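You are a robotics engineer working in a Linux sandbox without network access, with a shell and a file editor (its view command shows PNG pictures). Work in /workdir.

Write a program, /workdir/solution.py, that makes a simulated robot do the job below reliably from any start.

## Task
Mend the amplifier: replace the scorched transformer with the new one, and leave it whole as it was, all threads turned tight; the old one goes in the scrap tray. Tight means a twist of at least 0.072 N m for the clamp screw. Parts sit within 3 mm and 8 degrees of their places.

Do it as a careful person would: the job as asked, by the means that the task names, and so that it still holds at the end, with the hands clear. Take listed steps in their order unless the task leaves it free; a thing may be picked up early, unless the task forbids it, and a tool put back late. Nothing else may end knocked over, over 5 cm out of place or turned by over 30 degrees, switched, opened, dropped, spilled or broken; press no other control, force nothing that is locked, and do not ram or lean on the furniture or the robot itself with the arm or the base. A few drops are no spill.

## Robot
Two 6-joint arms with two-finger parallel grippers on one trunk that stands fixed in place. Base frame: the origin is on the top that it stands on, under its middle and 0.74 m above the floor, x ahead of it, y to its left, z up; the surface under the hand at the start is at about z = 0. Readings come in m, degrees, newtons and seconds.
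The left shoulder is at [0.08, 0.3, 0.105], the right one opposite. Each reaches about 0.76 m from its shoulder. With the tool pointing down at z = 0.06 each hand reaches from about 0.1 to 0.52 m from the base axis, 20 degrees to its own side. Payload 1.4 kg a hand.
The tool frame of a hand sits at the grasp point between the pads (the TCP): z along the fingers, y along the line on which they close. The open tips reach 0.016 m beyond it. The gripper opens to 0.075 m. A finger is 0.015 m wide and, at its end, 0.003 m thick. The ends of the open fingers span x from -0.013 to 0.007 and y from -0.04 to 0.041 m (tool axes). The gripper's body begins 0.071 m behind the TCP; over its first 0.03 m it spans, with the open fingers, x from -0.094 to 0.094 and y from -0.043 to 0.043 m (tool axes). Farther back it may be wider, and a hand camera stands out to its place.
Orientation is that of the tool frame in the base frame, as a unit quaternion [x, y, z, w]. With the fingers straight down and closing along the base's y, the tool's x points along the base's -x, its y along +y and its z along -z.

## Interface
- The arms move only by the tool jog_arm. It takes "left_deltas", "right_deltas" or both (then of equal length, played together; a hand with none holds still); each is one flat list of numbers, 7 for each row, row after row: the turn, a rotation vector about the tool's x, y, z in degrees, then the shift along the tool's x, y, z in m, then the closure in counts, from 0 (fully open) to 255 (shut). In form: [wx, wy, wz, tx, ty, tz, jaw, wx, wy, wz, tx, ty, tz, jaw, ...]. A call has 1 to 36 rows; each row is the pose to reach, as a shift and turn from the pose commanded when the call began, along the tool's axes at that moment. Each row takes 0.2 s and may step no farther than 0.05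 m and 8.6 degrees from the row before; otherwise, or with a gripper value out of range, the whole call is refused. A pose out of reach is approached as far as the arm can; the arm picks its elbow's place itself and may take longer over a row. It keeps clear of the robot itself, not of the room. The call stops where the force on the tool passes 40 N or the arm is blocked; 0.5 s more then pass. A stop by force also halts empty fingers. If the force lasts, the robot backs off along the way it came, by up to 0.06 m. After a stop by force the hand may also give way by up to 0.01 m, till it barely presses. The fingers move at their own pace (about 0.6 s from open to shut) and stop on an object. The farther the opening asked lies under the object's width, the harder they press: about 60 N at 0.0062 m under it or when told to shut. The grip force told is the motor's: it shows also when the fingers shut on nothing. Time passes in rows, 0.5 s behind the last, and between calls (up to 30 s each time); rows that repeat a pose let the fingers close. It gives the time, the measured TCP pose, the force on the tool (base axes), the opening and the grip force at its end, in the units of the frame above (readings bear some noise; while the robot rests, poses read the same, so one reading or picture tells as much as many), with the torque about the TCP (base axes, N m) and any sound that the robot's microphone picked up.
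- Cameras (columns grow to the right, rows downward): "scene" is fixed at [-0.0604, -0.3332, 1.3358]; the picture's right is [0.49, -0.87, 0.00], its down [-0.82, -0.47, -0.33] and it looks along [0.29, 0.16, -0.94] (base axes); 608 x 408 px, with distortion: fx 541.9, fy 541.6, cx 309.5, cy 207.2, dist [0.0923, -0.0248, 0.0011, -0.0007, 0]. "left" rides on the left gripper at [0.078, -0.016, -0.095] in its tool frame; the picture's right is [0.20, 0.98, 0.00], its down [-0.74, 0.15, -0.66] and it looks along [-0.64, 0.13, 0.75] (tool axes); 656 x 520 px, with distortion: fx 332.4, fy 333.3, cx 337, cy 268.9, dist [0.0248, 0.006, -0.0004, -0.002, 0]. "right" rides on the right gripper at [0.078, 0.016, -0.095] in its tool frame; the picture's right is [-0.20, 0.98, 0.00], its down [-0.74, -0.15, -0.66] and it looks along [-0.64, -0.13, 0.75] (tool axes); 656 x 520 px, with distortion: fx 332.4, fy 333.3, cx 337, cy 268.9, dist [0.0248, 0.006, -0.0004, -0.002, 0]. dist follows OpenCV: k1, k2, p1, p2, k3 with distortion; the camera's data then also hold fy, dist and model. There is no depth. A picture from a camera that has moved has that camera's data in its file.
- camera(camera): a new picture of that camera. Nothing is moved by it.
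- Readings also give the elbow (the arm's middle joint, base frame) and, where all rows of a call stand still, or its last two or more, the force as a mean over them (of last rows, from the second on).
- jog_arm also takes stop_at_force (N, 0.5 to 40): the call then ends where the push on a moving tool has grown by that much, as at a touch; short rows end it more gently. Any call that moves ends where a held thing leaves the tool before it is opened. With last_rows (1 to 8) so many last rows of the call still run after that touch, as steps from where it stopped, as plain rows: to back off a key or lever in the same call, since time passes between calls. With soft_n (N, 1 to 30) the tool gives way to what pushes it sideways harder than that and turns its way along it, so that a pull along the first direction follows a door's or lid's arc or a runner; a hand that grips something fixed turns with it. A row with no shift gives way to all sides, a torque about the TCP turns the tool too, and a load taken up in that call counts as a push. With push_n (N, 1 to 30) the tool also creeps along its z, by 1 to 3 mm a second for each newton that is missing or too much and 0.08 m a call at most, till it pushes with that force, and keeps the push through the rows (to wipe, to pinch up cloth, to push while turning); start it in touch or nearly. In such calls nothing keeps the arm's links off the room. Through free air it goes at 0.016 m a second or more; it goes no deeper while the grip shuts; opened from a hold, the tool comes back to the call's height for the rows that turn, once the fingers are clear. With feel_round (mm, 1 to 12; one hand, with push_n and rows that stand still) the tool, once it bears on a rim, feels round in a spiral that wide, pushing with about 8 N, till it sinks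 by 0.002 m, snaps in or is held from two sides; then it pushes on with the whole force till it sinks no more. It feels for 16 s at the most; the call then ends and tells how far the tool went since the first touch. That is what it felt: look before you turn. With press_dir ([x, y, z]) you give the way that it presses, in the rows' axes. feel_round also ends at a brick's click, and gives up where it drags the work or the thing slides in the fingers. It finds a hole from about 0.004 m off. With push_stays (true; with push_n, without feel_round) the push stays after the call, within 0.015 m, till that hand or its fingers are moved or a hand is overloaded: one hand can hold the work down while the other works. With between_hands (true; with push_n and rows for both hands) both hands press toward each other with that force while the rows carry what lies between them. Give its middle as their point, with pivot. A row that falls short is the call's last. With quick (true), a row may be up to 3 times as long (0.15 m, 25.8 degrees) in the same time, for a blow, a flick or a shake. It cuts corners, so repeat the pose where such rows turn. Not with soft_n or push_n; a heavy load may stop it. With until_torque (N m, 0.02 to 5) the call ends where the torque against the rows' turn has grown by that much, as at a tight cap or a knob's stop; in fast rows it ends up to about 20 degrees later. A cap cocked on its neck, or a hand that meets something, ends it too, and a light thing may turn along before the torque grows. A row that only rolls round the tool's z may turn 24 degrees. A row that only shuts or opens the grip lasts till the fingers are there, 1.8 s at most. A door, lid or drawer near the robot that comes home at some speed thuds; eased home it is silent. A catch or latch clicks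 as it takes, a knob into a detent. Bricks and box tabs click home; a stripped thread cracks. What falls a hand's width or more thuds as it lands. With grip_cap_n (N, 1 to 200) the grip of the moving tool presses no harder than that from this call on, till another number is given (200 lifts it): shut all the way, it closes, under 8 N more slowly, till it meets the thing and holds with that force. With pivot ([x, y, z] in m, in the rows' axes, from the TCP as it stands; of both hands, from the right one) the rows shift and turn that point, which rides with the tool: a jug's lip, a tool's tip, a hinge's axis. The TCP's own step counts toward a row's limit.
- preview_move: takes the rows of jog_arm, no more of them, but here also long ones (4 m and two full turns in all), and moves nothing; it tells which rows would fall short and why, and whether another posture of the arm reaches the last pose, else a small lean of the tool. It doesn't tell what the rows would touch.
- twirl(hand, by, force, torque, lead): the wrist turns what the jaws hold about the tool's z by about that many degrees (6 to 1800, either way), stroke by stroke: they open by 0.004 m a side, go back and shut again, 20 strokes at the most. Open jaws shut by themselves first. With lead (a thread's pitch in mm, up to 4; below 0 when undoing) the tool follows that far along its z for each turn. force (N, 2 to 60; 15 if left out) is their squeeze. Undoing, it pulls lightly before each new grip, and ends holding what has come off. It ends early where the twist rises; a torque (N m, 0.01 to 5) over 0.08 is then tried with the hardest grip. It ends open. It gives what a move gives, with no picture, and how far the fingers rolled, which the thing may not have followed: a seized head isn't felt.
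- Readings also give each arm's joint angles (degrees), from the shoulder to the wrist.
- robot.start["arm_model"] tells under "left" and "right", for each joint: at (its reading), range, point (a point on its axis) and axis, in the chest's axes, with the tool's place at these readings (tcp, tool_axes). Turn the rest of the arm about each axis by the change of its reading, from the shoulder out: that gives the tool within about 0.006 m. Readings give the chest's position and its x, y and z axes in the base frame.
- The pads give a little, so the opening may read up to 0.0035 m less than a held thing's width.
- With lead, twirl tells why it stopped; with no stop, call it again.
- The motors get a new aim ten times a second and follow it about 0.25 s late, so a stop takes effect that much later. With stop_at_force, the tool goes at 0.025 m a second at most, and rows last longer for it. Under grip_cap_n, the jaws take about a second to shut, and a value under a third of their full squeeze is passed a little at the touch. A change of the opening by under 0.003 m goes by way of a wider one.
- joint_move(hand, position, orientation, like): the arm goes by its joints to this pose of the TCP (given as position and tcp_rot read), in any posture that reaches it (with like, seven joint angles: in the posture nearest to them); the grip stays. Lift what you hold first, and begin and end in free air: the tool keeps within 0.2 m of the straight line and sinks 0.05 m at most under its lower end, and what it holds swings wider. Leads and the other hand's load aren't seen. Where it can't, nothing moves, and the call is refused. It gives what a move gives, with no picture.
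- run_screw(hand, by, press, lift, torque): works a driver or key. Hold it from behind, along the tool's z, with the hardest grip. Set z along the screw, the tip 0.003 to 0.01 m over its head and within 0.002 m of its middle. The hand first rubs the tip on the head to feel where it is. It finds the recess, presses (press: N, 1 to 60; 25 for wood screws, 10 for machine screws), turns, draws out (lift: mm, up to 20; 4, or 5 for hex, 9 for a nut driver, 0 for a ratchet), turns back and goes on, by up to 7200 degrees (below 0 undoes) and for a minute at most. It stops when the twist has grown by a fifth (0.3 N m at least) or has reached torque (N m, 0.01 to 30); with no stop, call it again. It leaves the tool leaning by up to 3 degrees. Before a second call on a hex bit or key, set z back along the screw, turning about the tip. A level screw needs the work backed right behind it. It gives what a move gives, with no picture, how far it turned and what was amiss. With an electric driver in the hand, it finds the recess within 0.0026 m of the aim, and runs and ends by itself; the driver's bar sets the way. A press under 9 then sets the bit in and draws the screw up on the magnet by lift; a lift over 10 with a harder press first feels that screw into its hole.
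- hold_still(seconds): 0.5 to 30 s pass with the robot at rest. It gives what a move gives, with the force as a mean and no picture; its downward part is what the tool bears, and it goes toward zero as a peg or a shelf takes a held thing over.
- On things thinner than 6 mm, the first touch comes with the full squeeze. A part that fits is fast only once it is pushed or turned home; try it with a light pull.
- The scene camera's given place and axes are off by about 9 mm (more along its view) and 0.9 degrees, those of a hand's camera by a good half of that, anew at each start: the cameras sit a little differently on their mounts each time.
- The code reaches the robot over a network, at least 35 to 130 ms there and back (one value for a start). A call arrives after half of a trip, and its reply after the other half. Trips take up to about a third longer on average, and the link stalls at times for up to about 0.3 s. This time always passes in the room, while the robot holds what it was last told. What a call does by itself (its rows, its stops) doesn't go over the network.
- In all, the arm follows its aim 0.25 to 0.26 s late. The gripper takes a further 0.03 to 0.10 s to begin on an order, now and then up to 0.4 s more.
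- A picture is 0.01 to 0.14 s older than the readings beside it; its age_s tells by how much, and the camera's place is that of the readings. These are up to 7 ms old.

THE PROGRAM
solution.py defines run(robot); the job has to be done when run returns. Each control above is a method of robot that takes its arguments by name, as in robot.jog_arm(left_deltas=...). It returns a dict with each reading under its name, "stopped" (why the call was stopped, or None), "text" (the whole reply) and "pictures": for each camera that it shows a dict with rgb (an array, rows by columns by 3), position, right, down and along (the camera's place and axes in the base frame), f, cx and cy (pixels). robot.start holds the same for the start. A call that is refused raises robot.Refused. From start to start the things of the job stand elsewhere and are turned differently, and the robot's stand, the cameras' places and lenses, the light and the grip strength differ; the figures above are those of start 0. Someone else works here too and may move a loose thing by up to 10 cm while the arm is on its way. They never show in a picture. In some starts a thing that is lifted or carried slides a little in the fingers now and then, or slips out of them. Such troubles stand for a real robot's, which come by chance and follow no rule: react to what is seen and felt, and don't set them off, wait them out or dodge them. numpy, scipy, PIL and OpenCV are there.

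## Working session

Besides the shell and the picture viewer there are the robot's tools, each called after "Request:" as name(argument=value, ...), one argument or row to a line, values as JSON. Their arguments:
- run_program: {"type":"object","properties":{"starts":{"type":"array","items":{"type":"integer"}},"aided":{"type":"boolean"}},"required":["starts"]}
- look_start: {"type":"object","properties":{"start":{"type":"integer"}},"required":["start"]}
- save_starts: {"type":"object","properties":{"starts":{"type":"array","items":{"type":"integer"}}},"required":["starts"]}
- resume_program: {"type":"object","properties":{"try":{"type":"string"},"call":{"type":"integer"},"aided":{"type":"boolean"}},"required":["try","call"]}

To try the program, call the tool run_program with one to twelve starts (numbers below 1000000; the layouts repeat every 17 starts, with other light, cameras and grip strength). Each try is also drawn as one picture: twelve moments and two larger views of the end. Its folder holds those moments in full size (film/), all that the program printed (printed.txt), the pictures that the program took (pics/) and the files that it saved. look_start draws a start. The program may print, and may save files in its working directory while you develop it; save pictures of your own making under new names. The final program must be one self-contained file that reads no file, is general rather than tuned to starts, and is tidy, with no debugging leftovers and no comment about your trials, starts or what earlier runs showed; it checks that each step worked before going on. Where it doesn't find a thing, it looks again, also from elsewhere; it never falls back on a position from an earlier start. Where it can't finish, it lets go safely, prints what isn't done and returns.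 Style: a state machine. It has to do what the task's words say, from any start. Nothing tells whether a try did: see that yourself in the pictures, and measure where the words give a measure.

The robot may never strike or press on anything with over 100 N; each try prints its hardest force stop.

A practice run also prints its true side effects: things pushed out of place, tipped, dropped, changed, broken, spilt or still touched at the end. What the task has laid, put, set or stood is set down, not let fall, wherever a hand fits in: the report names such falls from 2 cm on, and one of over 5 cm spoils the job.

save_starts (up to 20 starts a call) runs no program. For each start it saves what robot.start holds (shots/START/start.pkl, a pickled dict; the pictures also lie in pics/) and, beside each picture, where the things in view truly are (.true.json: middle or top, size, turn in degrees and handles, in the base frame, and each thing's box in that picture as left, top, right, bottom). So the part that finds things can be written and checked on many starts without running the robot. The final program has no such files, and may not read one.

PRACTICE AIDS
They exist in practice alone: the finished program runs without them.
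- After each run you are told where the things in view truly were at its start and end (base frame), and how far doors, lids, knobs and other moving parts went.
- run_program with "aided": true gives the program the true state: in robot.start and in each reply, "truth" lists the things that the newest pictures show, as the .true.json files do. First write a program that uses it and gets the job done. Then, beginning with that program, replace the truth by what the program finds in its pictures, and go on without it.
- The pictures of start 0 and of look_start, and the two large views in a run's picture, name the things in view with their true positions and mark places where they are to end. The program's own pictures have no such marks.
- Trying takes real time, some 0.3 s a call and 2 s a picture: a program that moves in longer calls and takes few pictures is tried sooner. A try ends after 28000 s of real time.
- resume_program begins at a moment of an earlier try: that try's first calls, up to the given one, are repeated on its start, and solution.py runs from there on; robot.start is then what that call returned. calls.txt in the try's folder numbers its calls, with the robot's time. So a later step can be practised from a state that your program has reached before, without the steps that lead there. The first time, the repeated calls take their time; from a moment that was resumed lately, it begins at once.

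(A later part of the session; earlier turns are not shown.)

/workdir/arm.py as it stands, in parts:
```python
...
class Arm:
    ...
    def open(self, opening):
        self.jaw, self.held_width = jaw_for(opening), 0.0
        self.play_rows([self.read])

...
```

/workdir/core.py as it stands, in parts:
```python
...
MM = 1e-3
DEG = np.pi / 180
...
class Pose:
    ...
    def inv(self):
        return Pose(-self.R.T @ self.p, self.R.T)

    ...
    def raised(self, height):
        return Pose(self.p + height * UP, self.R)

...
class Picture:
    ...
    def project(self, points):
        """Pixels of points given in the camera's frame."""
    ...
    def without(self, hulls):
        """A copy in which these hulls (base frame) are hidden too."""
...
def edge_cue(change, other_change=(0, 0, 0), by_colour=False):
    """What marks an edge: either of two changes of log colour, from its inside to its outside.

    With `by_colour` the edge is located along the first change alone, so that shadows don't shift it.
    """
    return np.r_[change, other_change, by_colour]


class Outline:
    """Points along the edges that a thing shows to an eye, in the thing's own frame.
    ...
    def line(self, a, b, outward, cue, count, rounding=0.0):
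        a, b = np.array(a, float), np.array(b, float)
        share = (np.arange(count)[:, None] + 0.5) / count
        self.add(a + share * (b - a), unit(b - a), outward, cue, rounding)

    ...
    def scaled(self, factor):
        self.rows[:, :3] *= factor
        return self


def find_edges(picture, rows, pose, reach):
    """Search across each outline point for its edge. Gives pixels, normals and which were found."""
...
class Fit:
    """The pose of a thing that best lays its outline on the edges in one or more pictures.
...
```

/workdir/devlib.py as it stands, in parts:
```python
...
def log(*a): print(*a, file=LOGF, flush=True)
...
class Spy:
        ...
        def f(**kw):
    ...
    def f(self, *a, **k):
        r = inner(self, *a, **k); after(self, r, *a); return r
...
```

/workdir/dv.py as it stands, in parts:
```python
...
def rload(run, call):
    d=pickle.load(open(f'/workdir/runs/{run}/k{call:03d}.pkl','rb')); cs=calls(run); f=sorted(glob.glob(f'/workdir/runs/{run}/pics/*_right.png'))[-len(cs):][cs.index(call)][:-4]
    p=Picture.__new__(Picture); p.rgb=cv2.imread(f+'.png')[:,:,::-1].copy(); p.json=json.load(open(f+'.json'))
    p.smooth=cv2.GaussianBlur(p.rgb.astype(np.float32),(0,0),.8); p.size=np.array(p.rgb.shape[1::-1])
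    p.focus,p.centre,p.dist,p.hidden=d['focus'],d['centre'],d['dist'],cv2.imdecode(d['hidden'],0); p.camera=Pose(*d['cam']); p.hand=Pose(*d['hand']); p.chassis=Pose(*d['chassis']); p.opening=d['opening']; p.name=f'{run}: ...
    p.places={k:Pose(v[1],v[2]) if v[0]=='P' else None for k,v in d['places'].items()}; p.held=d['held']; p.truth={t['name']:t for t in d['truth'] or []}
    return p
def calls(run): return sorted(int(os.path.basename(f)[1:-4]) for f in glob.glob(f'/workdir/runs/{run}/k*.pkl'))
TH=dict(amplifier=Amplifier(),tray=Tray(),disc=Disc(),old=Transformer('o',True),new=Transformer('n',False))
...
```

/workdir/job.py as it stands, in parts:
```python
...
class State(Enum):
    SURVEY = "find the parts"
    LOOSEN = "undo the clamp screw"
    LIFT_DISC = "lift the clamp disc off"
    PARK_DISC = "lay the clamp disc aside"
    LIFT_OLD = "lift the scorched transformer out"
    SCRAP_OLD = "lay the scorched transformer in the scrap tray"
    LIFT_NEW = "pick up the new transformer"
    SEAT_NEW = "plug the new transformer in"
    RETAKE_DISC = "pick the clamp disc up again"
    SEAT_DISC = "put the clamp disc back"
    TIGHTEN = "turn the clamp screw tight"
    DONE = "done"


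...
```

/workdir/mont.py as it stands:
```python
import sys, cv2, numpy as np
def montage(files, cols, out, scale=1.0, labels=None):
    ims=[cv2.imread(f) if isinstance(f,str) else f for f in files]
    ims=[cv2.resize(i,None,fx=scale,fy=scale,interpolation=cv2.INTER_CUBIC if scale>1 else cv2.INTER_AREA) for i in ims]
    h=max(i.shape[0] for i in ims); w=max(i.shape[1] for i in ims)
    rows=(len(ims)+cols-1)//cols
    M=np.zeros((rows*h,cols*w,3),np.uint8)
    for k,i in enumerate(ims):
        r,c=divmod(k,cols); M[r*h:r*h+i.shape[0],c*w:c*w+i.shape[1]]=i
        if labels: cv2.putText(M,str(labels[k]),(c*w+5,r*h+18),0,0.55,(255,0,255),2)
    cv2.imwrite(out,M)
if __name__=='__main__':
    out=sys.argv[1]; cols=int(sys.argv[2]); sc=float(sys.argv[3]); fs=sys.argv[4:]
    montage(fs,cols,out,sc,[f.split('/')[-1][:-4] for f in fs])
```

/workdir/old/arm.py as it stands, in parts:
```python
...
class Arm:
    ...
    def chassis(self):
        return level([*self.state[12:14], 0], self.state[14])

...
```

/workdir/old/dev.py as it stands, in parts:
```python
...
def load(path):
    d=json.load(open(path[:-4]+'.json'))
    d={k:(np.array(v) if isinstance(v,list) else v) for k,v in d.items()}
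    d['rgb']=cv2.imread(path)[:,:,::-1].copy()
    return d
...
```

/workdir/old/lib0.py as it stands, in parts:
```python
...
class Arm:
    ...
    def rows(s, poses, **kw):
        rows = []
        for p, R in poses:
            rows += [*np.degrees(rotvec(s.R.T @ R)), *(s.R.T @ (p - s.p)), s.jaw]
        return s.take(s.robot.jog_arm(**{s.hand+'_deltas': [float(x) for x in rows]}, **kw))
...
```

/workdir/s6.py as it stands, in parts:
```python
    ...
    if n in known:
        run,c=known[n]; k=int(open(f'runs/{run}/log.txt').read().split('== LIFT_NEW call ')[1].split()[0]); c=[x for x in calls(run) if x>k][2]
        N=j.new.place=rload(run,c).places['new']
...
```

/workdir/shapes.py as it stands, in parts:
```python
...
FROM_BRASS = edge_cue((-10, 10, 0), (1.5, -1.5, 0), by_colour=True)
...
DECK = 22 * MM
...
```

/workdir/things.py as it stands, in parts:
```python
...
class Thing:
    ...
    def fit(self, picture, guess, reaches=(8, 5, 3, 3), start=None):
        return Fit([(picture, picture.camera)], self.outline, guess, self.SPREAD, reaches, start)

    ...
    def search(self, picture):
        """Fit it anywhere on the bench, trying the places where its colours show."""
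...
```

View /workdir/view/a.png

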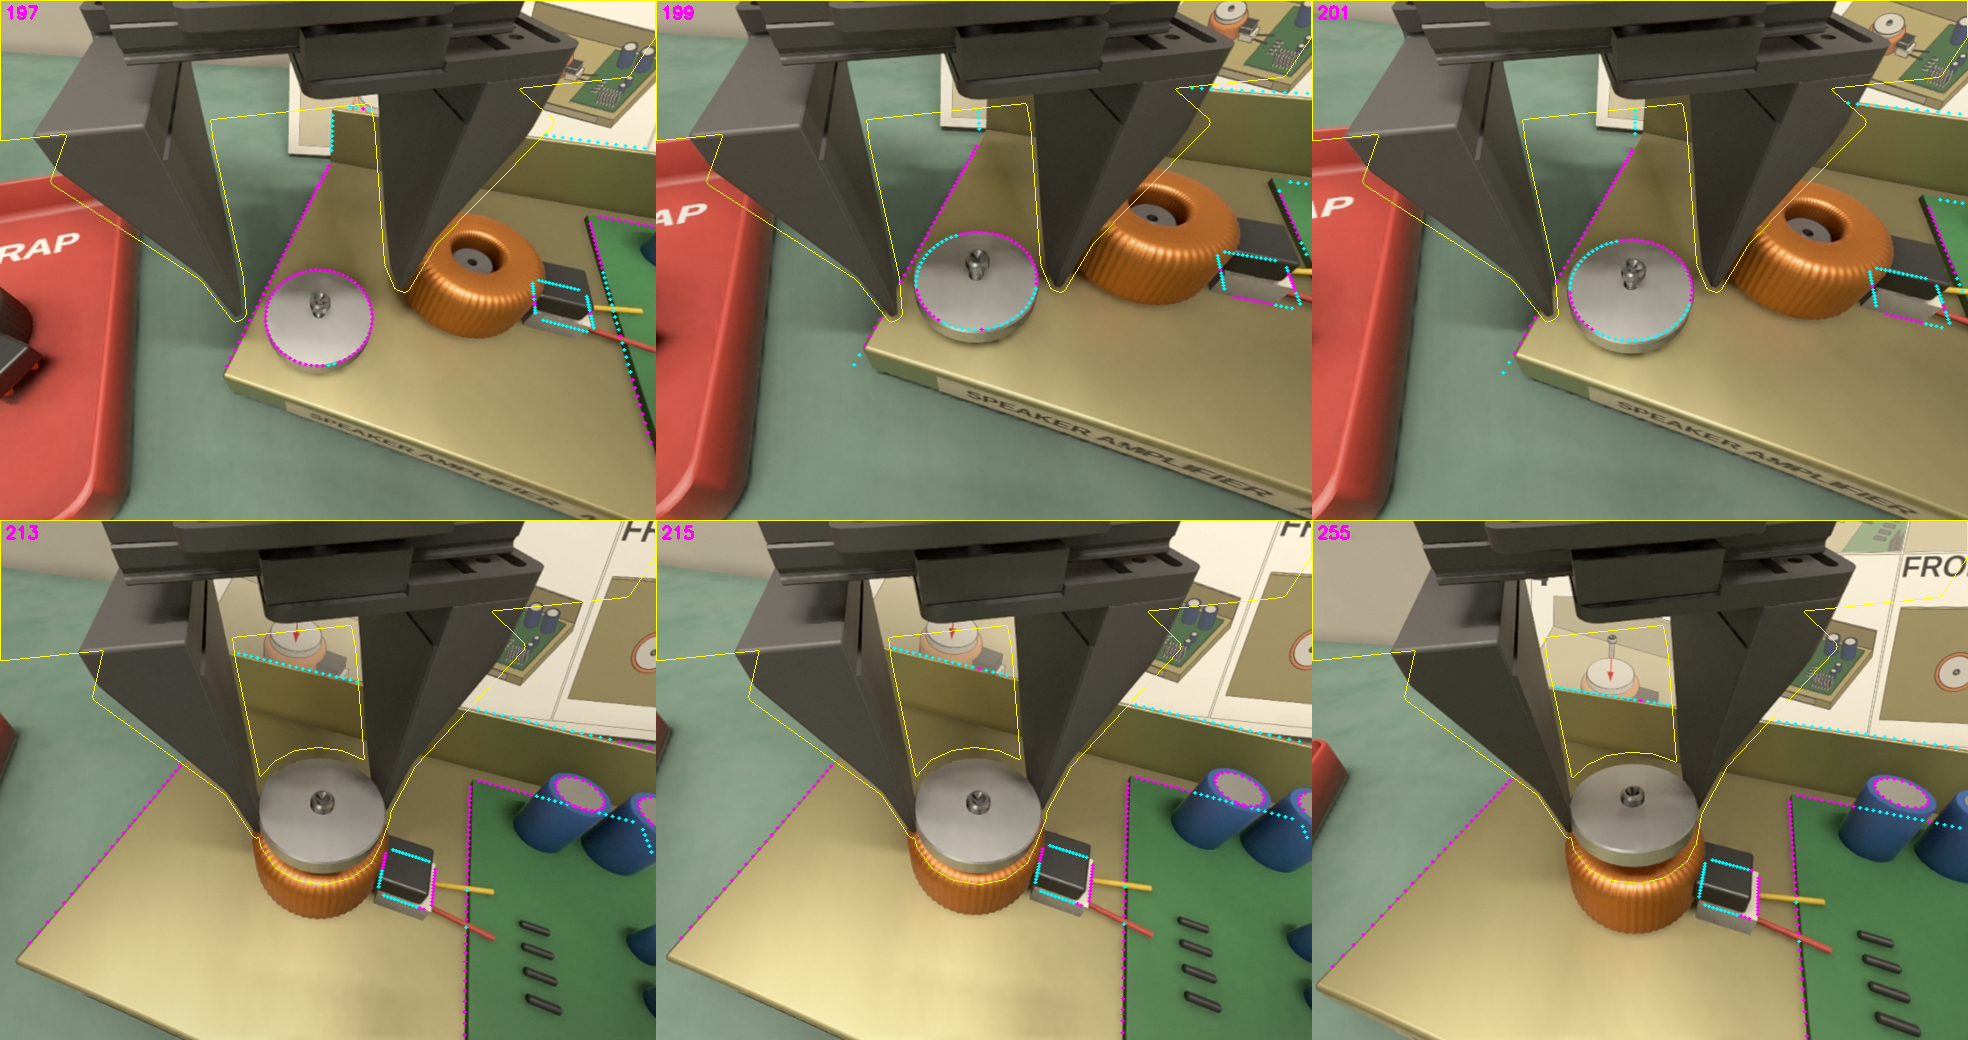

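```bash
cd /workdir && cat > t2.py <<'E'
import re,glob,numpy as np,pickle,sys
from dv import *
def arr(s): return np.array([float(x) for x in s.replace('[','').replace(']','').split()])
for run in sorted(glob.glob('runs/02[34]_*')):
    L=open(run+'/log.txt').read().split('\n'); st=None; out=[]; prev=None
    for i,l in enumerate(L):
        if l.startswith('=='): st=l.split()[1]
        m=re.search(r'HELD in (\[.*?\]) at (\[.*?\]) TRUE (\[.*?\]) (\S+)',l)
        if m and st=='LIFT_DISC' and not out: out.append('lift in%s at%s'%(arr(m[1]),arr(m[2])[:3]))
        if m and st=='SEAT_DISC':
            a=arr(m[2])
            if a[2]<66.5 and prev is not None and prev[1][2]>=66.5:
                out.append('in%s pre%s post%s tz%d tilt%s'%(arr(m[1]),prev[1][:2],a[:4],arr(m[3])[2],m[4]))
            prev=(arr(m[1]),a)
    print(run[5:],' | '.join(out))
E
python3 t2.py | sed 's/  */ /g; s/\[ /[/g; s/ \]/]/g'; python3 - <<'E'
import json
d=json.load(open('/workdir/shots/0/pics/000_scene.true.json'))
for t in (d if isinstance(d,list) else d['things']): print({k:v for k,v in t.items() if k!='box'})
E
```

```text
023_start17 lift in[-0.1 -0.5 10.8] at[-0.3 0.1 59.4] | in[-0.7 -0.6 10.8] pre[-0.6 0.3] post[-0.5 0.1 59.2 0.6] tz53 tilt0
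023_start19 lift in[1.2 -0.6 10.9] at[-0.6 0.2 59.4] | in[-0.1 -0.8 9.8] pre[-0. -0.3] post[-0.6 0.9 64.4 3.8] tz58 tilt5
023_start20 lift in[0.3 -0.6 10.5] at[0.4 0.3 59.5] | in[1. -0.1 8.5] pre[0.6 0.3] post[0.4 0.6 60.7 0.3] tz53 tilt1
023_start21 lift in[-0.6 -0.8 10.2] at[0.3 0.6 59.4] | in[0.8 -0.4 8.8] pre[0.5 -1.3] post[-0.2 -1.3 60.7 2.4] tz54 tilt2
023_start25 lift in[0.5 -0.3 9.9] at[0.6 0.8 59.5]
023_start31 lift in[0.7 -0.7 10.2] at[0.8 1.5 59.9] | in[2.7 0.1 9.3] pre[0.3 0.3] post[0.9 -1.6 63.6 2.8] tz57 tilt10
024_start22 lift in[0.2 -1. 11.] at[0.6 1.1 59.5] | in[-0.1 -0.9 9.3] pre[0.1 -0.6] post[-0.4 0.6 59.9 0.5] tz54 tilt2
024_start23 lift in[0.9 -0.4 10.1] at[0.8 0.3 60.1] | in[0.1 -0.2 11.1] pre[0.3 0.3] post[-0.2 0.5 60.4 0.2] tz53 tilt0
024_start24 lift in[0.5 -0.7 10.3] at[1.1 1.6 59.2] | in[-2.7 -1. 9.1] pre[0.1 -0.4] post[-0.5 0.6 64. 3.4] tz58 tilt6
024_start25 lift in[1.2 -0.1 10.] at[0.4 1.1 60.2] | in[1.5 -0.2 7.3] pre[-0.1 -0.] post[0.3 -1.1 65.7 1.2] tz59 tilt2
024_start27 lift in[-0.2 -0.8 10.4] at[-0. 0.7 59.4] | in[-0.6 -0.4 8.5] pre[0.3 -0.5] post[0.2 -0. 61.1 1.8] tz54 tilt3
024_start28 lift in[0.6 -0.5 9.9] at[0.7 1.1 59.6] | in[-0.7 -0.6 10.5] pre[-0.2 0.1] post[0.2 0.4 59.4 0.5] tz53 tilt0
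024_start29 lift in[0.1 -0.5 9.8] at[0.9 0.9 59.9] | in[0.4 -0.6 9.4] pre[0.2 -0.3] post[-0.2 0.3 60.1 0.3] tz53 tilt1
024_start30 lift in[-0.7 -0.4 9.2] at[-0.3 -0.3 60.9] | in[0.6 -0.5 8.8] pre[0.4 0.6] post[0.5 0.9 60.9 0.2] tz54 tilt1
024_start32 lift in[1.7 -0.5 10.8] at[0.9 0.5 59.5] | in[2.7 -0.8 8.7] pre[-0.2 -0.1] post[0.1 -0.7 65.5 0.6] tz59 tilt0 | in[2.8 -0.7 8.8] pre[0.1 0.2] post[-0.1 0. 64.8 0.9] tz59 tilt1 | in[2.5 -0.6 8.3] pre[0.2 -0.1] post[0.9 -0.9 65.4 0.7] tz59 tilt2 | in[1.9 -0.7 8.] pre[-0.8 0.6] post[-0.4 1. 64.7 2.8] tz58 tilt4
024_start33 lift in[0. -0.5 10.4] at[-0. 1.6 59.6] | in[1.2 -0.1 7.2] pre[-0.7 -0.8] post[0.3 -0.2 65.5 6.1] tz58 tilt9
024_start34 lift in[0.4 -0.3 10.1] at[0. 0.6 59.1] | in[3.9 0.1 8.4] pre[0.8 0.2] post[1. -1.2 63.6 1.7] tz57 tilt10 | in[0.5 -0.4 7.4] pre[-0.5 0.5] post[-0.8 1.3 62. 5.7] tz56 tilt8
024_start35 lift in[1.2 -0.4 10.1] at[0.2 0.4 60.] | in[-0.3 -0.5 10.5] pre[-0.5 0.3] post[0. -0. 59.8 0.3] tz53 tilt0
{'name': 'amplifier chassis', 'centre': [0.282, -0.186, 0.031], 'size': [0.26, 0.17, 0.062], 'yaw': -115.0, 'tilt': 0, 'foot_top_z': [0.0, 0.062]}
{'name': 'new transformer', 'centre': [0.473, -0.357, 0.022], 'size': [0.077, 0.058, 0.03], 'yaw': 156.0, 'tilt': 19, 'foot_top_z': [-0.006, 0.05]}
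{'name': 'clamp disc', 'centre': [0.289, -0.151, 0.053], 'size': [0.048, 0.048, 0.014], 'yaw': -115.0, 'tilt': 0, 'foot_top_z': [0.046, 0.06]}
{'name': 'scorched transformer', 'centre': [0.285, -0.159, 0.037], 'size': [0.077, 0.058, 0.03], 'yaw': -115.0, 'tilt': 0, 'foot_top_z': [0.022, 0.052]}
{'name': 'scrap', 'top': [0.337, 0.085, 0.004], 'size': [0.144, 0.194], 'yaw': -82.0}
{'name': 'yellow test lead', 'centre': [0.37, 0.27, 0.003], 'corners': [[0.28, 0.297, 0.007], [0.28, 0.243, 0.007], [0.437, 0.25, 0.002], [0.444, 0.29, 0.002]], 'top_z': 0.007}
{'name': 'red test lead', 'centre': [0.369, 0.38, 0.003], 'corners': [[0.28, 0.407, 0.007], [0.28, 0.353, 0.007], [0.443, 0.36, 0.002], [0.44, 0.397, 0.002]], 'top_z': 0.007}
{'name': 'yellow plug', 'centre': [0.246, 0.297, 0.007], 'size': [0.014, 0.014, 0.072], 'yaw': -90.0, 'tilt': 90, 'foot_top_z': [0.0, 0.014]}
{'name': 'red plug', 'centre': [0.256, 0.353, 0.007], 'size': [0.014, 0.014, 0.052], 'yaw': -90.0, 'tilt': 90, 'foot_top_z': [0.0, 0.014]}
{'name': 'yellow plug', 'centre': [0.246, 0.243, 0.007], 'size': [0.014, 0.014, 0.072], 'yaw': -90.0, 'tilt': 90, 'foot_top_z': [0.0, 0.014]}
{'name': 'spares board', 'centre': [0.37, -0.46, 0.011], 'size': [0.19, 0.28, 0.021], 'yaw': -90.0, 'tilt': 0, 'foot_top_z': [0.0, 0.021]}
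{'name': 'red plug', 'centre': [0.256, 0.407, 0.007], 'size': [0.014, 0.014, 0.052], 'yaw': -90.0, 'tilt': 90, 'foot_top_z': [0.0, 0.014]}
{'name': 'leaflet', 'centre': [0.63, -0.195, 0.133], 'size': [0.42, 0.193, 0.265], 'yaw': -90.0, 'tilt': 0, 'foot_top_z': [0.0, 0.265]}
{'name': 'cross screwdriver', 'centre': [0.37, -0.522, 0.024], 'size': [0.204, 0.034, 0.031], 'yaw': 0.0, 'tilt': 0, 'foot_top_z': [0.009, 0.04], 'handles': [[0.314, -0.522, 0.024]]}
{'name': 'scrap tray', 'centre': [0.337, 0.085, 0.015], 'size': [0.15, 0.2, 0.03], 'yaw': -82.0, 'tilt': 0, 'foot_top_z': [0.0, 0.03]}
{'name': 'yellow polishing cloth', 'centre': [0.569, 0.56, 0.017], 'corners': [[0.51, 0.621, 0.016], [0.525, 0.49, 0.001], [0.665, 0.519, 0.012], [0.66, 0.613, 0.001]], 'top_z': 0.058, 'own_corners': [[0.551, 0.566, 0.001], [0.525, 0.49, 0.001], [0.629, 0.551, 0.001], [0.66, 0.613, 0.001]], 'lies_open': 0.22}
```

```bash
cd /workdir && cat > t3.py <<'E'
import re,glob,numpy as np,pickle,sys
from dv import *
def arr(s): return np.array([float(x) for x in s.replace('[','').replace(']','').split()])
for run in sorted(glob.glob('runs/02[34]_*')):
    L=open(run+'/log.txt').read().split('\n'); st=None; prev=None; r=run[5:]; seen=None
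    for i,l in enumerate(L):
        if l.startswith('=='): st=l.split()[1]
        m=re.search(r' L(\d+) .*HELD in (\[.*?\]) at (\[.*?\]) TRUE (\[.*?\]) (\S+)',l)
        if st=='SEAT_NEW' and l.startswith(' L'): seen=int(l.split()[0][1:])
        if m and st=='SEAT_DISC':
            a=arr(m[3]); c=int(m[1])
            if a[2]<66.5 and prev is not None and prev[1][2]>=66.5:
                p0=rload(r,seen); n0=(p0.chassis.inv@p0.places['new']).p*1e3
                p=rload(r,prev[0]); f=Fit([(p,p.camera)],TH['new'].outline,p.chassis.raised(DECK),np.r_[.005,.005,.0002,.2*DEG,.2*DEG,3*DEG],(5,3,3))
                n=(p.chassis.inv@f.pose).p*1e3
                print(r,prev[0],'tz',int(arr(m[4])[2]),'tilt',m[5],'disc',prev[1][:2],'ring after seat',n0,'ring now',n[:2],f.hits,f.shown,'disc-ring',prev[1][:2]-n[:2], 'post', a[:2])
            prev=(c,a)
E
python3 t3.py | sed 's/  */ /g; s/\[ /[/g; s/ \]/]/g'
```

```text
023_start17 203 tz 53 tilt 0 disc [-0.6 0.3] ring after seat [-0.68 0.74 21.93] ring now [0.08 0.53] 66 69 disc-ring [-0.68 -0.23] post [-0.5 0.1]
023_start19 198 tz 58 tilt 5 disc [-0. -0.3] ring after seat [-1.09 0.67 22.18] ring now [-0.16 0.99] 70 70 disc-ring [0.16 -1.29] post [-0.6 0.9]
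023_start20 220 tz 53 tilt 1 disc [0.6 0.3] ring after seat [-0.92 0.08 20.9] ring now [0.46 0.81] 69 69 disc-ring [0.14 -0.51] post [0.4 0.6]
023_start21 219 tz 54 tilt 2 disc [0.5 -1.3] ring after seat [0.36 -0.22 21.84] ring now [-0.12 -0.41] 60 68 disc-ring [0.62 -0.89] post [-0.2 -1.3]
023_start31 208 tz 57 tilt 10 disc [0.3 0.3] ring after seat [-0.35 0.6 21.18] ring now [0.25 0.47] 60 69 disc-ring [0.05 -0.17] post [0.9 -1.6]
024_start22 198 tz 54 tilt 2 disc [0.1 -0.6] ring after seat [-0.65 0.87 21.81] ring now [0.06 0.81] 68 69 disc-ring [0.04 -1.41] post [-0.4 0.6]
024_start23 202 tz 53 tilt 0 disc [0.3 0.3] ring after seat [0.37 0.38 22.01] ring now [-0.14 0.37] 68 69 disc-ring [0.44 -0.07] post [-0.2 0.5]
024_start24 200 tz 58 tilt 6 disc [0.1 -0.4] ring after seat [-0.76 0.65 22.03] ring now [-0.09 0.47] 59 69 disc-ring [0.19 -0.87] post [-0.5 0.6]
024_start25 193 tz 59 tilt 2 disc [-0.1 -0.] ring after seat [-0.27 -0.27 21.36] ring now [0.76 0.29] 67 69 disc-ring [-0.86 -0.29] post [0.3 -1.1]
024_start27 208 tz 54 tilt 3 disc [0.3 -0.5] ring after seat [-1.12 0.08 21.18] ring now [0.32 0.84] 64 68 disc-ring [-0.02 -1.34] post [0.2 -0.]
024_start28 214 tz 53 tilt 0 disc [-0.2 0.1] ring after seat [-0.84 0.53 21.91] ring now [0.13 0.95] 65 68 disc-ring [-0.33 -0.85] post [0.2 0.4]
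024_start29 200 tz 53 tilt 1 disc [0.2 -0.3] ring after seat [-0.81 1.12 21.9] ring now [-0.06 1.24] 66 69 disc-ring [0.26 -1.54] post [-0.2 0.3]
024_start30 250 tz 54 tilt 1 disc [0.4 0.6] ring after seat [-0.26 1.23 22.21] ring now [-0.05 1.02] 69 69 disc-ring [0.45 -0.42] post [0.5 0.9]
024_start32 213 tz 59 tilt 0 disc [-0.2 -0.1] ring after seat [-1.06 0.44 21.25] ring now [0.12 1.18] 73 73 disc-ring [-0.32 -1.28] post [0.1 -0.7]
024_start32 229 tz 59 tilt 1 disc [0.1 0.2] ring after seat [-1.06 0.44 21.25] ring now [0.27 1.27] 72 73 disc-ring [-0.17 -1.07] post [-0.1 0.]
024_start32 241 tz 59 tilt 2 disc [0.2 -0.1] ring after seat [-1.06 0.44 21.25] ring now [-0.22 1.23] 73 73 disc-ring [0.42 -1.33] post [0.9 -0.9]
024_start32 255 tz 58 tilt 4 disc [-0.8 0.6] ring after seat [-1.06 0.44 21.25] ring now [-0.19 1.18] 75 75 disc-ring [-0.61 -0.58] post [-0.4 1.]
024_start33 218 tz 58 tilt 9 disc [-0.7 -0.8] ring after seat [-1.06 0.25 21.17] ring now [0.31 0.32] 69 69 disc-ring [-1.01 -1.12] post [0.3 -0.2]
024_start34 219 tz 57 tilt 10 disc [0.8 0.2] ring after seat [-0.01 0.64 22.44] ring now [0.31 0.5] 66 68 disc-ring [0.49 -0.3] post [1. -1.2]
024_start34 233 tz 56 tilt 8 disc [-0.5 0.5] ring after seat [-0.01 0.64 22.44] ring now [0.22 0.66] 66 69 disc-ring [-0.72 -0.16] post [-0.8 1.3]
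024_start35 196 tz 53 tilt 0 disc [-0.5 0.3] ring after seat [0.73 0.44 21.68] ring now [0.13 0.71] 62 69 disc-ring [-0.63 -0.41] post [0. -0.]
```

```bash
cd /workdir && for d in runs/02[34]_*; do echo -n "${d#runs/} "; awk '/^== /{st=$2} /feel_round/{printf "%s ", st}' $d/log.txt; echo; done; ./sec 024_start28 LIFT_DISC PARK_DISC 250; ./sec 024_start30 LIFT_DISC LIFT_OLD 250; cat runs/024_start32/calls.txt | sed -n '205,218p' | cut -c1-200
```

```text
023_start17 
023_start19 SEAT_DISC 
023_start20 
023_start21 SEAT_DISC 
023_start25 
023_start31 SEAT_DISC 
024_start22 
024_start23 
024_start24 SEAT_DISC 
024_start25 SEAT_DISC 
024_start27 
024_start28 
024_start29 
024_start30 
024_start32 SEAT_DISC SEAT_DISC SEAT_DISC SEAT_DISC 
024_start33 SEAT_DISC 
024_start34 SEAT_DISC SEAT_DISC 
024_start35 
== LIFT_DISC call 109 17:53:14
grasp (135, 0)
 110 t166 rows 14 F [-2.7 -2.2 -1.3] Tz 0.01 w 17.8 0.0 
 111 t168 rows 1 F [0.1 0.4 0.4] Tz 0.0 w 63.0 0.0 
 L112 tip [-0.1 0.4 86.2] amp 168/180 [0.6 0.3 0.2 0.2 -0.3 -0.1] | cla 64/64 [0.1 0.1 0.1 0 0.3 -0.] TRUE [276. -122. 53.] 0 -86.0
 113 t169 rows 3 s15 F [-0.7 0.6 0.7] Tz -0.01 w 63.0 0.0 
 L114 tip [0.6 1.1 78.4] amp 162/171 [-0.5 0.1 0 0.1 -0.1 -0.] | cla 64/64 [0 0.1 0.1 -0.1 -0.1 0.] TRUE [276. -122. 53.] 0 -86.0
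 115 t171 rows 5 s15 F [-0.3 -0.4 1.2] Tz 0.04 w 63.0 0.0 
 L116 tip [0.4 1.5 51.4] amp 117/140 [-0.8 0.4 0.2 -0.1 -0.1 0.1] | cla 62/64 [0.1 0 0.2 0.6 0 -0.] TRUE [276. -122. 53.] 0 -86.0
 117 t172 rows 1 {'grip_cap_n': 25} F [-0.6 -1.2 0.5] Tz -0.01 w 57.6 20.8 
 118 t173 rows 1 F [-0.8 -0.8 -0.4] Tz -0.01 w 59.0 0.0 
 119 t175 rows 4 F [0.5 0.1 -1.4] Tz 0.02 w 59.0 0.1 
!! TROUBLE the fingers missed the clamp disc ['lift_disc:922', 'take:1166']
== LIFT_DISC call 119 17:53:35
grasp (135, 0)
 120 t176 rows 3 F [0.6 1.7 0.3] Tz -0.04 w 59.0 0.1 
 121 t177 rows 1 F [-0.2 0.2 -0.1] Tz -0.04 w 63.2 0.0 
 L122 tip [-0.2 0.4 85.4] amp 167/178 [0.6 0.1 0.1 0.1 -0.2 -0.] | cla 64/64 [0.4 -0.3 -0.4 -0.3 0.1 0.] TRUE [277. -123. 53.] 0 -86.0
 123 t179 rows 3 s15 F [-0.1 0.3 1.2] Tz 0.01 w 63.2 0.1 
 L124 tip [0.5 0.6 78.] amp 161/170 [-0.4 0.3 0.1 0.1 0 0.1] | cla 64/64 [-0.1 0 0.3 -0.1 0.1 0.] TRUE [277. -123. 53.] 0 -86.0
 125 t181 rows 5 s15 F [0. -0.6 -0.2] Tz 0.01 w 63.2 0.1 
 L126 tip [0.5 0.5 53.1] amp 124/141 [-0.6 0.4 0.2 0 0 -0.2] | cla 63/64 [0. -0.1 0.2 0.6 -0.1 -0.] TRUE [277. -123. 53.] 0 -86.0
 127 t182 rows 1 {'grip_cap_n': 25} F [0.2 0.1 0.3] Tz 0.06 w 47.0 26.1 
 L128 tip [0 1. 52.4] cla 63/64 [-0.2 -1. 0.7 0.3 0.2 -0.] | amp 121/139 [0.4 -0.6 0.1 -0.1 0 -0.2] HELD in [0.6 -0.5 9.9] at [0.7 1.1 59.6 0.8 0.3] TRUE [277. -123. 53.] 0 -86.0
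 129 t184 rows 5 s15 F [-0.4 0.5 -1.6] Tz 0.04 w 47.0 26.5 
 L130 tip [-0.3 2.1 64.4] cla 61/64 [0.2 0.2 -0.3 0 -0.2 -0.] | amp 137/151 [-0.2 0.2 0.1 0.1 -0.1 0.] HELD in [0.3 -0.6 10.2] at [0.3 2.4 71.3 0.7 0.3] TRUE [278. -123. 65.] 0 -86.0
== LIFT_DISC call 109 17:53:39
grasp (135, 0)
 110 t176 rows 1 F [-0.9 -1. -1.3] Tz 0.03 w 17.8 0.1 
 111 t179 rows 12 F [-5.7 -2.5 -2.] Tz 0.01 w 17.8 0.0 
 112 t180 rows 1 F [0.2 0.3 -0.1] Tz 0.02 w 63.4 0.0 
 L113 tip [-0.1 -0.1 86.] amp 133/187 [0.9 0.4 0 0 -0.3 -0.1] | cla 63/64 [-0.1 -0.2 -0.2 -0.2 -0.8 0.] TRUE [410. -169. 53.] 0 -91.0
 114 t182 rows 3 s15 F [0.7 0.3 1.3] Tz 0.02 w 63.4 0.1 
 L115 tip [0.2 0.3 78.2] amp 127/182 [-0.2 0.2 -0.2 0 -0.2 0.] | cla 62/64 [-0.2 0 0.3 0 0 -0.] TRUE [410. -169. 53.] 0 -91.0
 116 t184 rows 5 s15 F [1.8 0.9 1.1] Tz 0.0 w 63.4 0.1 
 L117 tip [0.3 -0.7 52.2] amp 110/156 [0.2 0.2 -0.1 0 -0.2 -0.1] | cla 62/64 [-0.3 -0.2 0.7 0.8 0.5 0.] TRUE [410. -169. 53.] 0 -91.0
 118 t186 rows 1 {'grip_cap_n': 25} F [-1.3 -0.7 0.4] Tz 0.02 w 47.0 20.1 
 L119 tip [-0.1 -0.9 53.2] cla 59/64 [0.2 0.2 -0.3 -0.8 -0.8 -0.] | amp 111/156 [0.2 -0.2 -0.3 -0.1 -0.2 -0.] HELD in [-0.7 -0.4 9.2] at [-0.3 -0.3 60.9 1.7 0.3] TRUE [410. -168. 54.] 1 -91.0
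 120 t188 rows 5 s15 F [5.9 2.6 1.2] Tz -0.01 w 48.0 0.1 
 L121 tip [-0.8 0.3 66.3] cla 58/64 [-1.2 -0.9 -13.9 0.6 0.8 0.] | amp 115/167 [0.5 0.3 0.4 0 -0.3 -0.] HELD in [1.1 0.2 23.1] at [-0.1 -0.4 60.1 0.8 0.2] TRUE [410. -169. 53.] 0 -91.0
 122 t189 rows 1 F [1.1 1.6 -0.4] Tz -0.02 w 19.9 0.1 stopped in row 1 (right hand): the held thing left the tool; the comma
 123 t190 rows 1 F [-0.8 -0.1 -0.4] Tz -0.01 w 74.9 0.0 
!! TROUBLE the load has slipped out of the fingers ['lift_disc:927', 'move:744', 'play_rows:732']
 124 t191 rows 2 F [-0.9 -1.9 -1.4] Tz -0.01 w 74.9 0.0 
 125 t193 rows 6 F [-0.6 -0.2 -0.1] Tz 0.0 w 74.9 0.0 
 L126 tip [17.7 -45.9 134.3] amp 236/311 [0.1 0.4 -0.2 -0.2 0.1 -0.] | cla 64/64 [0.2 0.6 -0.2 -0.2 -0.1 -0.] TRUE [410. -169. 53.] 0 -91.0
== LIFT_DISC call 126 17:54:17
== LOOSEN call 126 17:54:17
 127 t195 rows 6 F [-4. -1.6 -1.7] Tz 0.0 w 74.9 0.1 
 L128 tip [1.6 -1.7 86.5] amp 180/253 [-0.2 -0.2 -0.3 0.1 0.1 -0.1]
 129 t199 rows 1 F [-0.6 -0.1 -0.2] Tz -0.01 w 19.0 0.0 
 130 t200 rows 3 s15 F [-5.6 -2.5 -2.1] Tz -0.02 w 18.0 0.2 
 L131 tip [-1.2 0.7 71.4] amp 151/214 [-0.2 -0.4 -0.3 0 -0.1 -0.]
 132 t203 rows 10 {'quick': True} F [-4.3 -0.8 -1.] Tz 0.04 w 18.0 0.0 
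 L133 tip [0.9 0.5 69.8] amp 110/140 [-0.7 -0.1 0.1 0.2 0.4 -0.1]
 134 t204 rows 3 s15 F [0.3 0.5 0.8] Tz -0.01 w 18.0 0.0 
 L135 tip [0.7 1. 62.5] amp 93/127 [-0.1 -0.3 -0.4 -0.2 0.1 0.2]
 136 t205 rows 2 s15 F [2.5 1.4 4.1] Tz 0.06 w 18.0 0.0 
 L137 tip [-0.5 -0.5 60.1] amp 88/120 [-0.2 0 0. 0 0.1 0.1]
 138 t207 rows 1 {'grip_cap_n': 52} F [2.4 0.1 2.6] Tz 0.03 w 7.7 48.0 
 139 t212 rows 24 F [-2.4 -2.6 -1.4] Tz -0.15 w 7.7 47.6 
 140 t213 rows 1 F [2.6 1.3 0.4] Tz -0.04 w 17.8 0.8 
STROKE 180 False [('disc', 0.053, -91.0), ('screw', 0.056, 78.0)]
 141 t216 rows 10 {'quick': True} F [4.3 1.1 0.7] Tz 0.05 w 17.8 0.0 
 L142 tip [-0.1 -1.5 62.7] amp 92/123 [0. 0.4 0.3 0 0 0.1]
 143 t217 rows 2 s15 F [1.9 0.1 0.2] Tz 0.01 w 17.8 0.2 
 L144 tip [0.3 -0.2 61.2] amp 88/123 [-0.5 0.2 -0.1 0 0.2 0.1]
 145 t218 rows 1 {'grip_cap_n': 52} F [-0.3 0.1 -0.1] Tz 0.07 w 7.7 49.2 
 146 t223 rows 24 F [4.3 2.8 3.6] Tz -0.19 w 7.7 48.4 
 147 t224 rows 1 F [-2.2 -1.4 -0.2] Tz -0.03 w 17.8 0.0 
STROKE 180 False [('disc', 0.053, -91.0), ('screw', 0.056, 78.0)]
 148 t227 rows 10 {'quick': True} F [1.2 1.6 1.] Tz 0.01 w 17.8 0.0 
 L149 tip [-1.4 0.1 62.7] amp 94/122 [0. 0.1 0.3 0.1 0.1 -0.]
 150 t228 rows 2 s15 F [2.5 1.3 0.5] Tz 0.04 w 17.8 0.1 
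 L151 tip [-0.2 -0.5 60.3] amp 88/120 [-0.5 0 -0.1 0.1 0.2 -0.]
 152 t230 rows 1 {'grip_cap_n': 20} F [2.6 0.7 0.6] Tz -0.02 w 7.7 40.2 
 153 t235 rows 24 F [-2. -0.2 -0.5] Tz -0.18 w 7.7 39.8 
 154 t236 rows 1 F [1.3 0.8 0.] Tz -0.02 w 17.8 0.0 
STROKE 180 False [('disc', 0.053, -91.0), ('screw', 0.056, 78.0)]
 155 t237 rows 2 F [0.4 0.4 -1.] Tz 0.01 w 17.8 0.0 
== LIFT_DISC call 155 17:55:58
grasp (135, 0)
 156 t241 rows 12 F [-2.8 -0.9 -0.7] Tz 0.05 w 17.8 0.1 
 157 t242 rows 1 F [0.5 0.2 0.] Tz 0.0 w 62.6 0.2 
 L158 tip [1.4 -0.4 86.2] amp 131/188 [0.8 0 -0.2 -0.1 -0.4 -0.] | cla 64/64 [0.6 0.2 -0.8 -0.3 -0.3 -0.] TRUE [410. -169. 53.] 0 -91.0
 159 t243 rows 3 s15 F [1.8 0.5 0.3] Tz 0.02 w 62.6 0.1 
 L160 tip [-1. -0.7 77.7] amp 128/183 [0. 0.2 0 0 -0.1 -0.] | cla 63/64 [0. 0 0 0.1 -0.1 0.] TRUE [410. -169. 53.] 0 -91.0
 161 t245 rows 5 s15 F [0. 1.5 0.6] Tz 0.01 w 62.6 0.1 
 L162 tip [-1. 1.3 53.4] amp 111/157 [0.4 -0.1 -0.3 0 -0.2 -0.1] | cla 60/64 [-0.2 -0.2 0.5 0.7 0.4 0.] TRUE [410. -169. 53.] 0 -91.0
 163 t247 rows 1 {'grip_cap_n': 25} F [0.6 0.7 1.] Tz -0.02 w 47.0 20.5 
 L164 tip [-1.1 1.8 53.3] cla 60/64 [0.3 -1. -0.1 -0.1 -0.2 -0.] | amp 107/152 [0.1 0.1 0 -0.1 -0.1 0.1] HELD in [2.1 -0.6 10.3] at [0.8 0.5 59.9 0.9 0.1] TRUE [410. -170. 53.] 0 -92.0
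 165 t249 rows 5 s15 F [2.9 0.7 0.4] Tz 0.02 w 47.0 21.4 
 L166 tip [-1. 1.6 65.9] cla 60/64 [0. 0.1 -0.1 -0.1 -0.1 -0.] | amp 117/167 [-0.2 -0.1 0.2 0 -0.2 -0.] HELD in [2. -0.5 10.4] at [0.8 0.4 72.3 1.2 0.1] TRUE [410. -170. 65.] 0 -92.0
== PARK_DISC call 166 17:56:25
 167 t250 rows 3 F [-3.4 -1.5 -1.8] Tz 0.01 w 47.0 20.8 
 168 t252 rows 5 F [-1.5 -0.7 -0.6] Tz 0.01 w 47.0 21.2 
 L169 tip [-64.7 -40.9 92.] cla 37/64 [-0.1 0 0.3 0.1 0.2 -0.] | amp 45/68 [-2.5 0.5 2.3 -4. 0 -0.3] HELD in [2.1 -0.4 10.1] at [-63. -42.1 98.7 0.3 0.5] TRUE [368. -105. 93.] 1 -92.0
 170 t254 rows 7 s15 F [0.1 0 1.2] Tz 0.01 w 47.0 20.4 
 L171 tip [-63.2 -41.9 51.] cla 52/64 [1. 0.2 -1.6 0 -1.2 0.] | amp - HELD in [1.2 -0.9 11.7] at [-61.8 -42.2 56.2 1.1 -0.1] TRUE [368. -109. 51.] 1 -93.0
 172 t256 rows 4 s15 F [-0.5 0.7 0.2] Tz 0.0 w 47.0 20.5 
 L173 tip [-62.6 -41. 29.4] cla 60/64 [-0.7 0 1.1 -0.2 0.7 -0.] | amp - HELD in [1.8 -0.5 10.6] at [-61.1 -42. 35.7 0.4 -0.3] TRUE [369. -109. 29.] 2 -93.0
 174 t257 rows 1 F [0.2 0.7 0.8] Tz -0.03 w 59.0 0.0 
 175 t259 rows 4 F [-1.2 -0.9 -1.9] Tz 0.03 w 59.0 0.1 
 L176 tip [-62.6 -41.2 56.6] amp - | cla 58/64 [1. 0.8 -1.9 0.6 -0.9 0.] TRUE [368. -109. 29.] 0 -93.0
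205 288.8 s jog_arm
206 290.6 s jog_arm
207 290.6 s camera
208 292.5 s jog_arm
209 292.5 s camera
210 293.8 s jog_arm
211 293.8 s camera
212 294.9 s jog_arm
213 294.9 s camera
214 297.1 s jog_arm
215 297.1 s camera
216 314.4 s jog_arm
217 314.4 s camera
218 315.7 s jog_arm
```

```bash
cd /workdir && nproc && cat > t4.py <<'E'
from dv import *
from multiprocessing import Pool
FY=edge_cue((0,-4,4),by_colour=True)
CAND=dict(
 wall_top_Y=(lambda e:e[1]<80,[-90,91.4,61.6],[160,91.4,61.6],[0,1,1],FY,60,1.54),
 wall_top_old=(lambda e:e[1]<80,[-90,91.4,61.6],[160,91.4,61.6],[0,1,1],FROM_BRASS,60,1.54),
 wall_top_G=(lambda e:e[1]<80,[-90,91.4,61.6],[160,91.4,61.6],[0,1,1],edge_cue((0,-4,4)),60,1.54),
 wall_left_Y=(lambda e:e[1]<80,[-93.5,91.4,28],[-93.5,91.4,58],[-1,0,0],FY,8,1.54),
 front_foot=(lambda e:e[1]<-82,[-90,-75.2,2],[160,-75.2,2],[0,-1,-1],FROM_BRASS,60,1.76),
 front_foot_Y=(lambda e:e[1]<-82,[-90,-75.2,2],[160,-75.2,2],[0,-1,-1],FY,60,1.76),
 left_foot=(lambda e:e[0]<-100,[-93.1,-72,2],[-93.1,86,2],[-1,0,-1],FROM_BRASS,40,1.76),
 right_foot=(lambda e:e[0]>170,[163.1,-72,2],[163.1,86,2],[1,0,-1],FROM_BRASS,40,1.76),
 front_top=(lambda e:e[1]<-82,[-90,-76.5,21],[160,-76.5,21],[0,-1,0],edge_cue((-3,-3,-3)),60,0),
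 junction=(lambda e:e[1]<70,[-90,89,22],[60,89,22],[0,1,0],edge_cue((-3,-3,-3)),40,0),
)
def work(a):
    r,c=a; p=rload(r,c); p=p.without([p.places[k](TH[k].hull) for k in ('disc','old','new') if p.places[k] is not None])
    f=TH['amplifier'].fit(p,p.chassis,(3,3)); out={}
    if f.hits<90: return r,c,out
    rel=p.camera.inv@p.chassis; eye=rel.inv.p
    for k,(cond,a,b,o,cue,n,ro) in CAND.items():
        if not cond(eye/MM): continue
        O=Outline(eye/MM); O.line(a,b,o,cue,n,ro); rows=O.scaled(MM).rows
        hit,nn,ok,seen=find_edges(p,rows,rel,5); P=rel(rows[:,:3]); m=((hit-p.project(P))*nn).sum(1)
        if seen.sum()>=6: out[k]=(seen.sum(),ok.sum(),np.median(m[ok]) if ok.sum()>4 else np.nan,np.median(m[ok]*P[ok,2]/333*1e3) if ok.sum()>4 else np.nan,(np.abs(m[ok]-np.median(m[ok]))<1.2).sum() if ok.sum()>4 else 0)
    return r,c,out
jobs=[(os.path.basename(d),c) for d in sorted(glob.glob('runs/024_*')) for c in calls(os.path.basename(d))[3::3]]
with Pool(4) as P: R=P.map(work,jobs)
for k in CAND:
    print(k)
    for run in sorted(set(j[0] for j in jobs)):
        v=np.array([o[k] for r,c,o in R if k in o and r==run])
        if len(v): print('   ',run,len(v),'found %.2f inl %.2f px %.2f mm %.2f sd %.2f'%(v[:,1].sum()/v[:,0].sum(),v[:,4].sum()/v[:,0].sum(),np.nanmedian(v[:,2]),np.nanmedian(v[:,3]),np.nanstd(v[:,3])))
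E
OMP_NUM_THREADS=1 python3 t4.py 2>&1 | grep -v -i warn | cut -c1-120
```

```text
2
  if len(v): print('   ',run,len(v),'found %.2f inl %.2f px %.2f mm %.2f sd %.2f'%(v[:,1].sum()/v[:,0].sum(),v[:,4].sum(
  var = nanvar(a, axis=axis, dtype=dtype, out=out, ddof=ddof,
wall_top_Y
    024_start22 29 found 0.94 inl 0.91 px -0.61 mm -0.27 sd 0.05
    024_start23 27 found 0.95 inl 0.91 px -0.43 mm -0.20 sd 0.13
    024_start24 29 found 0.98 inl 0.94 px -0.42 mm -0.16 sd 0.09
    024_start25 26 found 0.91 inl 0.82 px -0.60 mm -0.25 sd 0.38
    024_start27 28 found 0.87 inl 0.80 px -0.76 mm -0.30 sd 0.12
    024_start28 27 found 1.00 inl 0.98 px -0.50 mm -0.23 sd 0.05
    024_start29 30 found 0.92 inl 0.90 px -0.35 mm -0.17 sd 0.11
    024_start30 26 found 0.92 inl 0.80 px -0.23 mm -0.11 sd 0.12
    024_start32 37 found 0.89 inl 0.82 px -0.58 mm -0.23 sd 0.16
    024_start33 30 found 0.98 inl 0.98 px -0.49 mm -0.19 sd 0.08
    024_start34 34 found 0.99 inl 0.96 px -0.61 mm -0.32 sd 0.12
    024_start35 28 found 0.79 inl 0.67 px -0.76 mm -0.29 sd 0.16
wall_top_old
    024_start22 29 found 1.00 inl 1.00 px -0.03 mm -0.01 sd 0.03
    024_start23 27 found 0.58 inl 0.55 px 0.06 mm 0.02 sd 0.10
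    024_start24 29 found 1.00 inl 1.00 px -0.08 mm -0.04 sd 0.05
    024_start25 26 found 0.99 inl 0.96 px -0.02 mm -0.01 sd 0.04
    024_start27 28 found 0.94 inl 0.91 px -0.02 mm -0.01 sd 0.07
    024_start28 27 found 0.92 inl 0.91 px -0.06 mm -0.03 sd 0.06
    024_start29 30 found 0.96 inl 0.95 px 0.02 mm 0.01 sd 0.05
    024_start30 26 found 0.10 inl 0.05 px 0.08 mm 0.05 sd 0.81
    024_start32 37 found 0.43 inl 0.41 px -0.07 mm -0.03 sd 0.28
    024_start33 30 found 0.94 inl 0.93 px -0.06 mm -0.03 sd 0.04
    024_start34 34 found 0.97 inl 0.97 px -0.08 mm -0.04 sd 0.05
    024_start35 28 found 0.91 inl 0.91 px -0.06 mm -0.03 sd 0.04
wall_top_G
    024_start22 29 found 0.99 inl 0.58 px -1.91 mm -0.90 sd 0.80
    024_start23 27 found 0.97 inl 0.68 px -0.81 mm -0.31 sd 0.59
    024_start24 29 found 1.00 inl 0.79 px -1.95 mm -0.95 sd 0.91
    024_start25 26 found 0.95 inl 0.61 px -0.45 mm -0.20 sd 0.88
    024_start27 28 found 0.92 inl 0.59 px -0.47 mm -0.27 sd 0.97
    024_start28 27 found 1.00 inl 0.69 px -0.84 mm -0.41 sd 0.76
    024_start29 30 found 1.00 inl 0.68 px -1.67 mm -0.87 sd 0.81
    024_start30 26 found 0.97 inl 0.73 px -0.94 mm -0.56 sd 0.97
    024_start32 37 found 0.94 inl 0.56 px -2.73 mm -1.26 sd 0.73
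    024_start33 30 found 0.90 inl 0.58 px -1.86 mm -0.98 sd 0.92
    024_start34 34 found 1.00 inl 0.66 px -1.99 mm -0.97 sd 0.89
    024_start35 28 found 0.90 inl 0.70 px -0.15 mm -0.09 sd 1.02
wall_left_Y
    024_start22 16 found 0.86 inl 0.83 px 0.05 mm 0.03 sd 0.11
    024_start23 15 found 0.98 inl 0.98 px 0.07 mm 0.04 sd 0.22
    024_start24 24 found 1.00 inl 1.00 px -0.27 mm -0.13 sd 0.12
    024_start25 15 found 0.99 inl 0.99 px 0.03 mm 0.02 sd 0.11
    024_start27 16 found 0.91 inl 0.91 px 0.14 mm 0.08 sd 0.19
    024_start28 17 found 1.00 inl 1.00 px -0.17 mm -0.09 sd 0.09
    024_start29 10 found 1.00 inl 1.00 px -0.31 mm -0.24 sd 0.13
    024_start30 11 found 0.90 inl 0.90 px -0.21 mm -0.14 sd 0.08
    024_start32 14 found 0.16 inl 0.06 px -0.04 mm -0.03 sd 0.06
    024_start33 24 found 1.00 inl 0.95 px -0.24 mm -0.13 sd 0.14
    024_start34 28 found 0.70 inl 0.64 px -0.24 mm -0.14 sd 0.12
    024_start35 16 found 0.82 inl 0.82 px 0.04 mm 0.02 sd 0.15
front_foot
    024_start22 1 found 1.00 inl 1.00 px -0.49 mm -0.26 sd 0.00
    024_start23 1 found 0.39 inl 0.39 px 0.88 mm 0.63 sd 0.00
    024_start27 1 found 1.00 inl 0.57 px -1.74 mm -1.16 sd 0.00
    024_start32 2 found 1.00 inl 0.81 px -0.43 mm -0.15 sd 0.32
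    024_start33 1 found 0.82 inl 0.82 px -1.26 mm -0.67 sd 0.00
    024_start34 3 found 0.89 inl 0.84 px -0.58 mm -0.42 sd 0.43
front_foot_Y
    024_start22 1 found 0.17 inl 0.00 px nan mm nan sd nan
    024_start23 1 found 0.14 inl 0.00 px nan mm nan sd nan
    024_start27 1 found 0.27 inl 0.27 px -3.13 mm -2.10 sd 0.00
    024_start32 2 found 0.65 inl 0.62 px -0.84 mm -0.34 sd 0.20
    024_start33 1 found 0.57 inl 0.57 px -1.64 mm -0.85 sd 0.00
    024_start34 3 found 0.76 inl 0.76 px -2.01 mm -1.08 sd 0.23
left_foot
right_foot
    024_start32 1 found 0.00 inl 0.00 px nan mm nan sd nan
front_top
    024_start22 1 found 1.00 inl 1.00 px -2.63 mm -1.29 sd 0.00
    024_start23 1 found 0.00 inl 0.00 px nan mm nan sd nan
    024_start27 1 found 1.00 inl 1.00 px -1.14 mm -0.69 sd 0.00
    024_start32 3 found 1.00 inl 1.00 px -3.20 mm -1.34 sd 0.21
    024_start33 1 found 1.00 inl 1.00 px -1.73 mm -0.86 sd 0.00
    024_start34 3 found 1.00 inl 1.00 px -1.71 mm -0.94 sd 0.28
junction
    024_start22 29 found 0.99 inl 0.97 px 2.85 mm 1.61 sd 0.11
    024_start23 27 found 0.98 inl 0.95 px 2.81 mm 1.44 sd 1.03
    024_start24 29 found 0.99 inl 0.98 px 2.45 mm 1.49 sd 0.10
    024_start25 26 found 1.00 inl 0.94 px 3.04 mm 1.52 sd 0.21
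    024_start27 28 found 0.99 inl 0.94 px 3.10 mm 1.58 sd 0.22
    024_start28 27 found 1.00 inl 0.98 px 2.92 mm 1.49 sd 0.14
    024_start29 30 found 0.99 inl 0.97 px 2.94 mm 1.65 sd 0.09
    024_start30 25 found 0.99 inl 0.77 px 2.12 mm 1.30 sd 0.32
    024_start32 37 found 0.96 inl 0.90 px 2.12 mm 1.30 sd 0.21
    024_start33 21 found 0.99 inl 0.95 px 2.04 mm 1.40 sd 0.14
    024_start34 34 found 0.99 inl 0.96 px 2.27 mm 1.41 sd 0.07
    024_start35 28 found 0.96 inl 0.93 px 2.98 mm 1.55 sd 0.10
```

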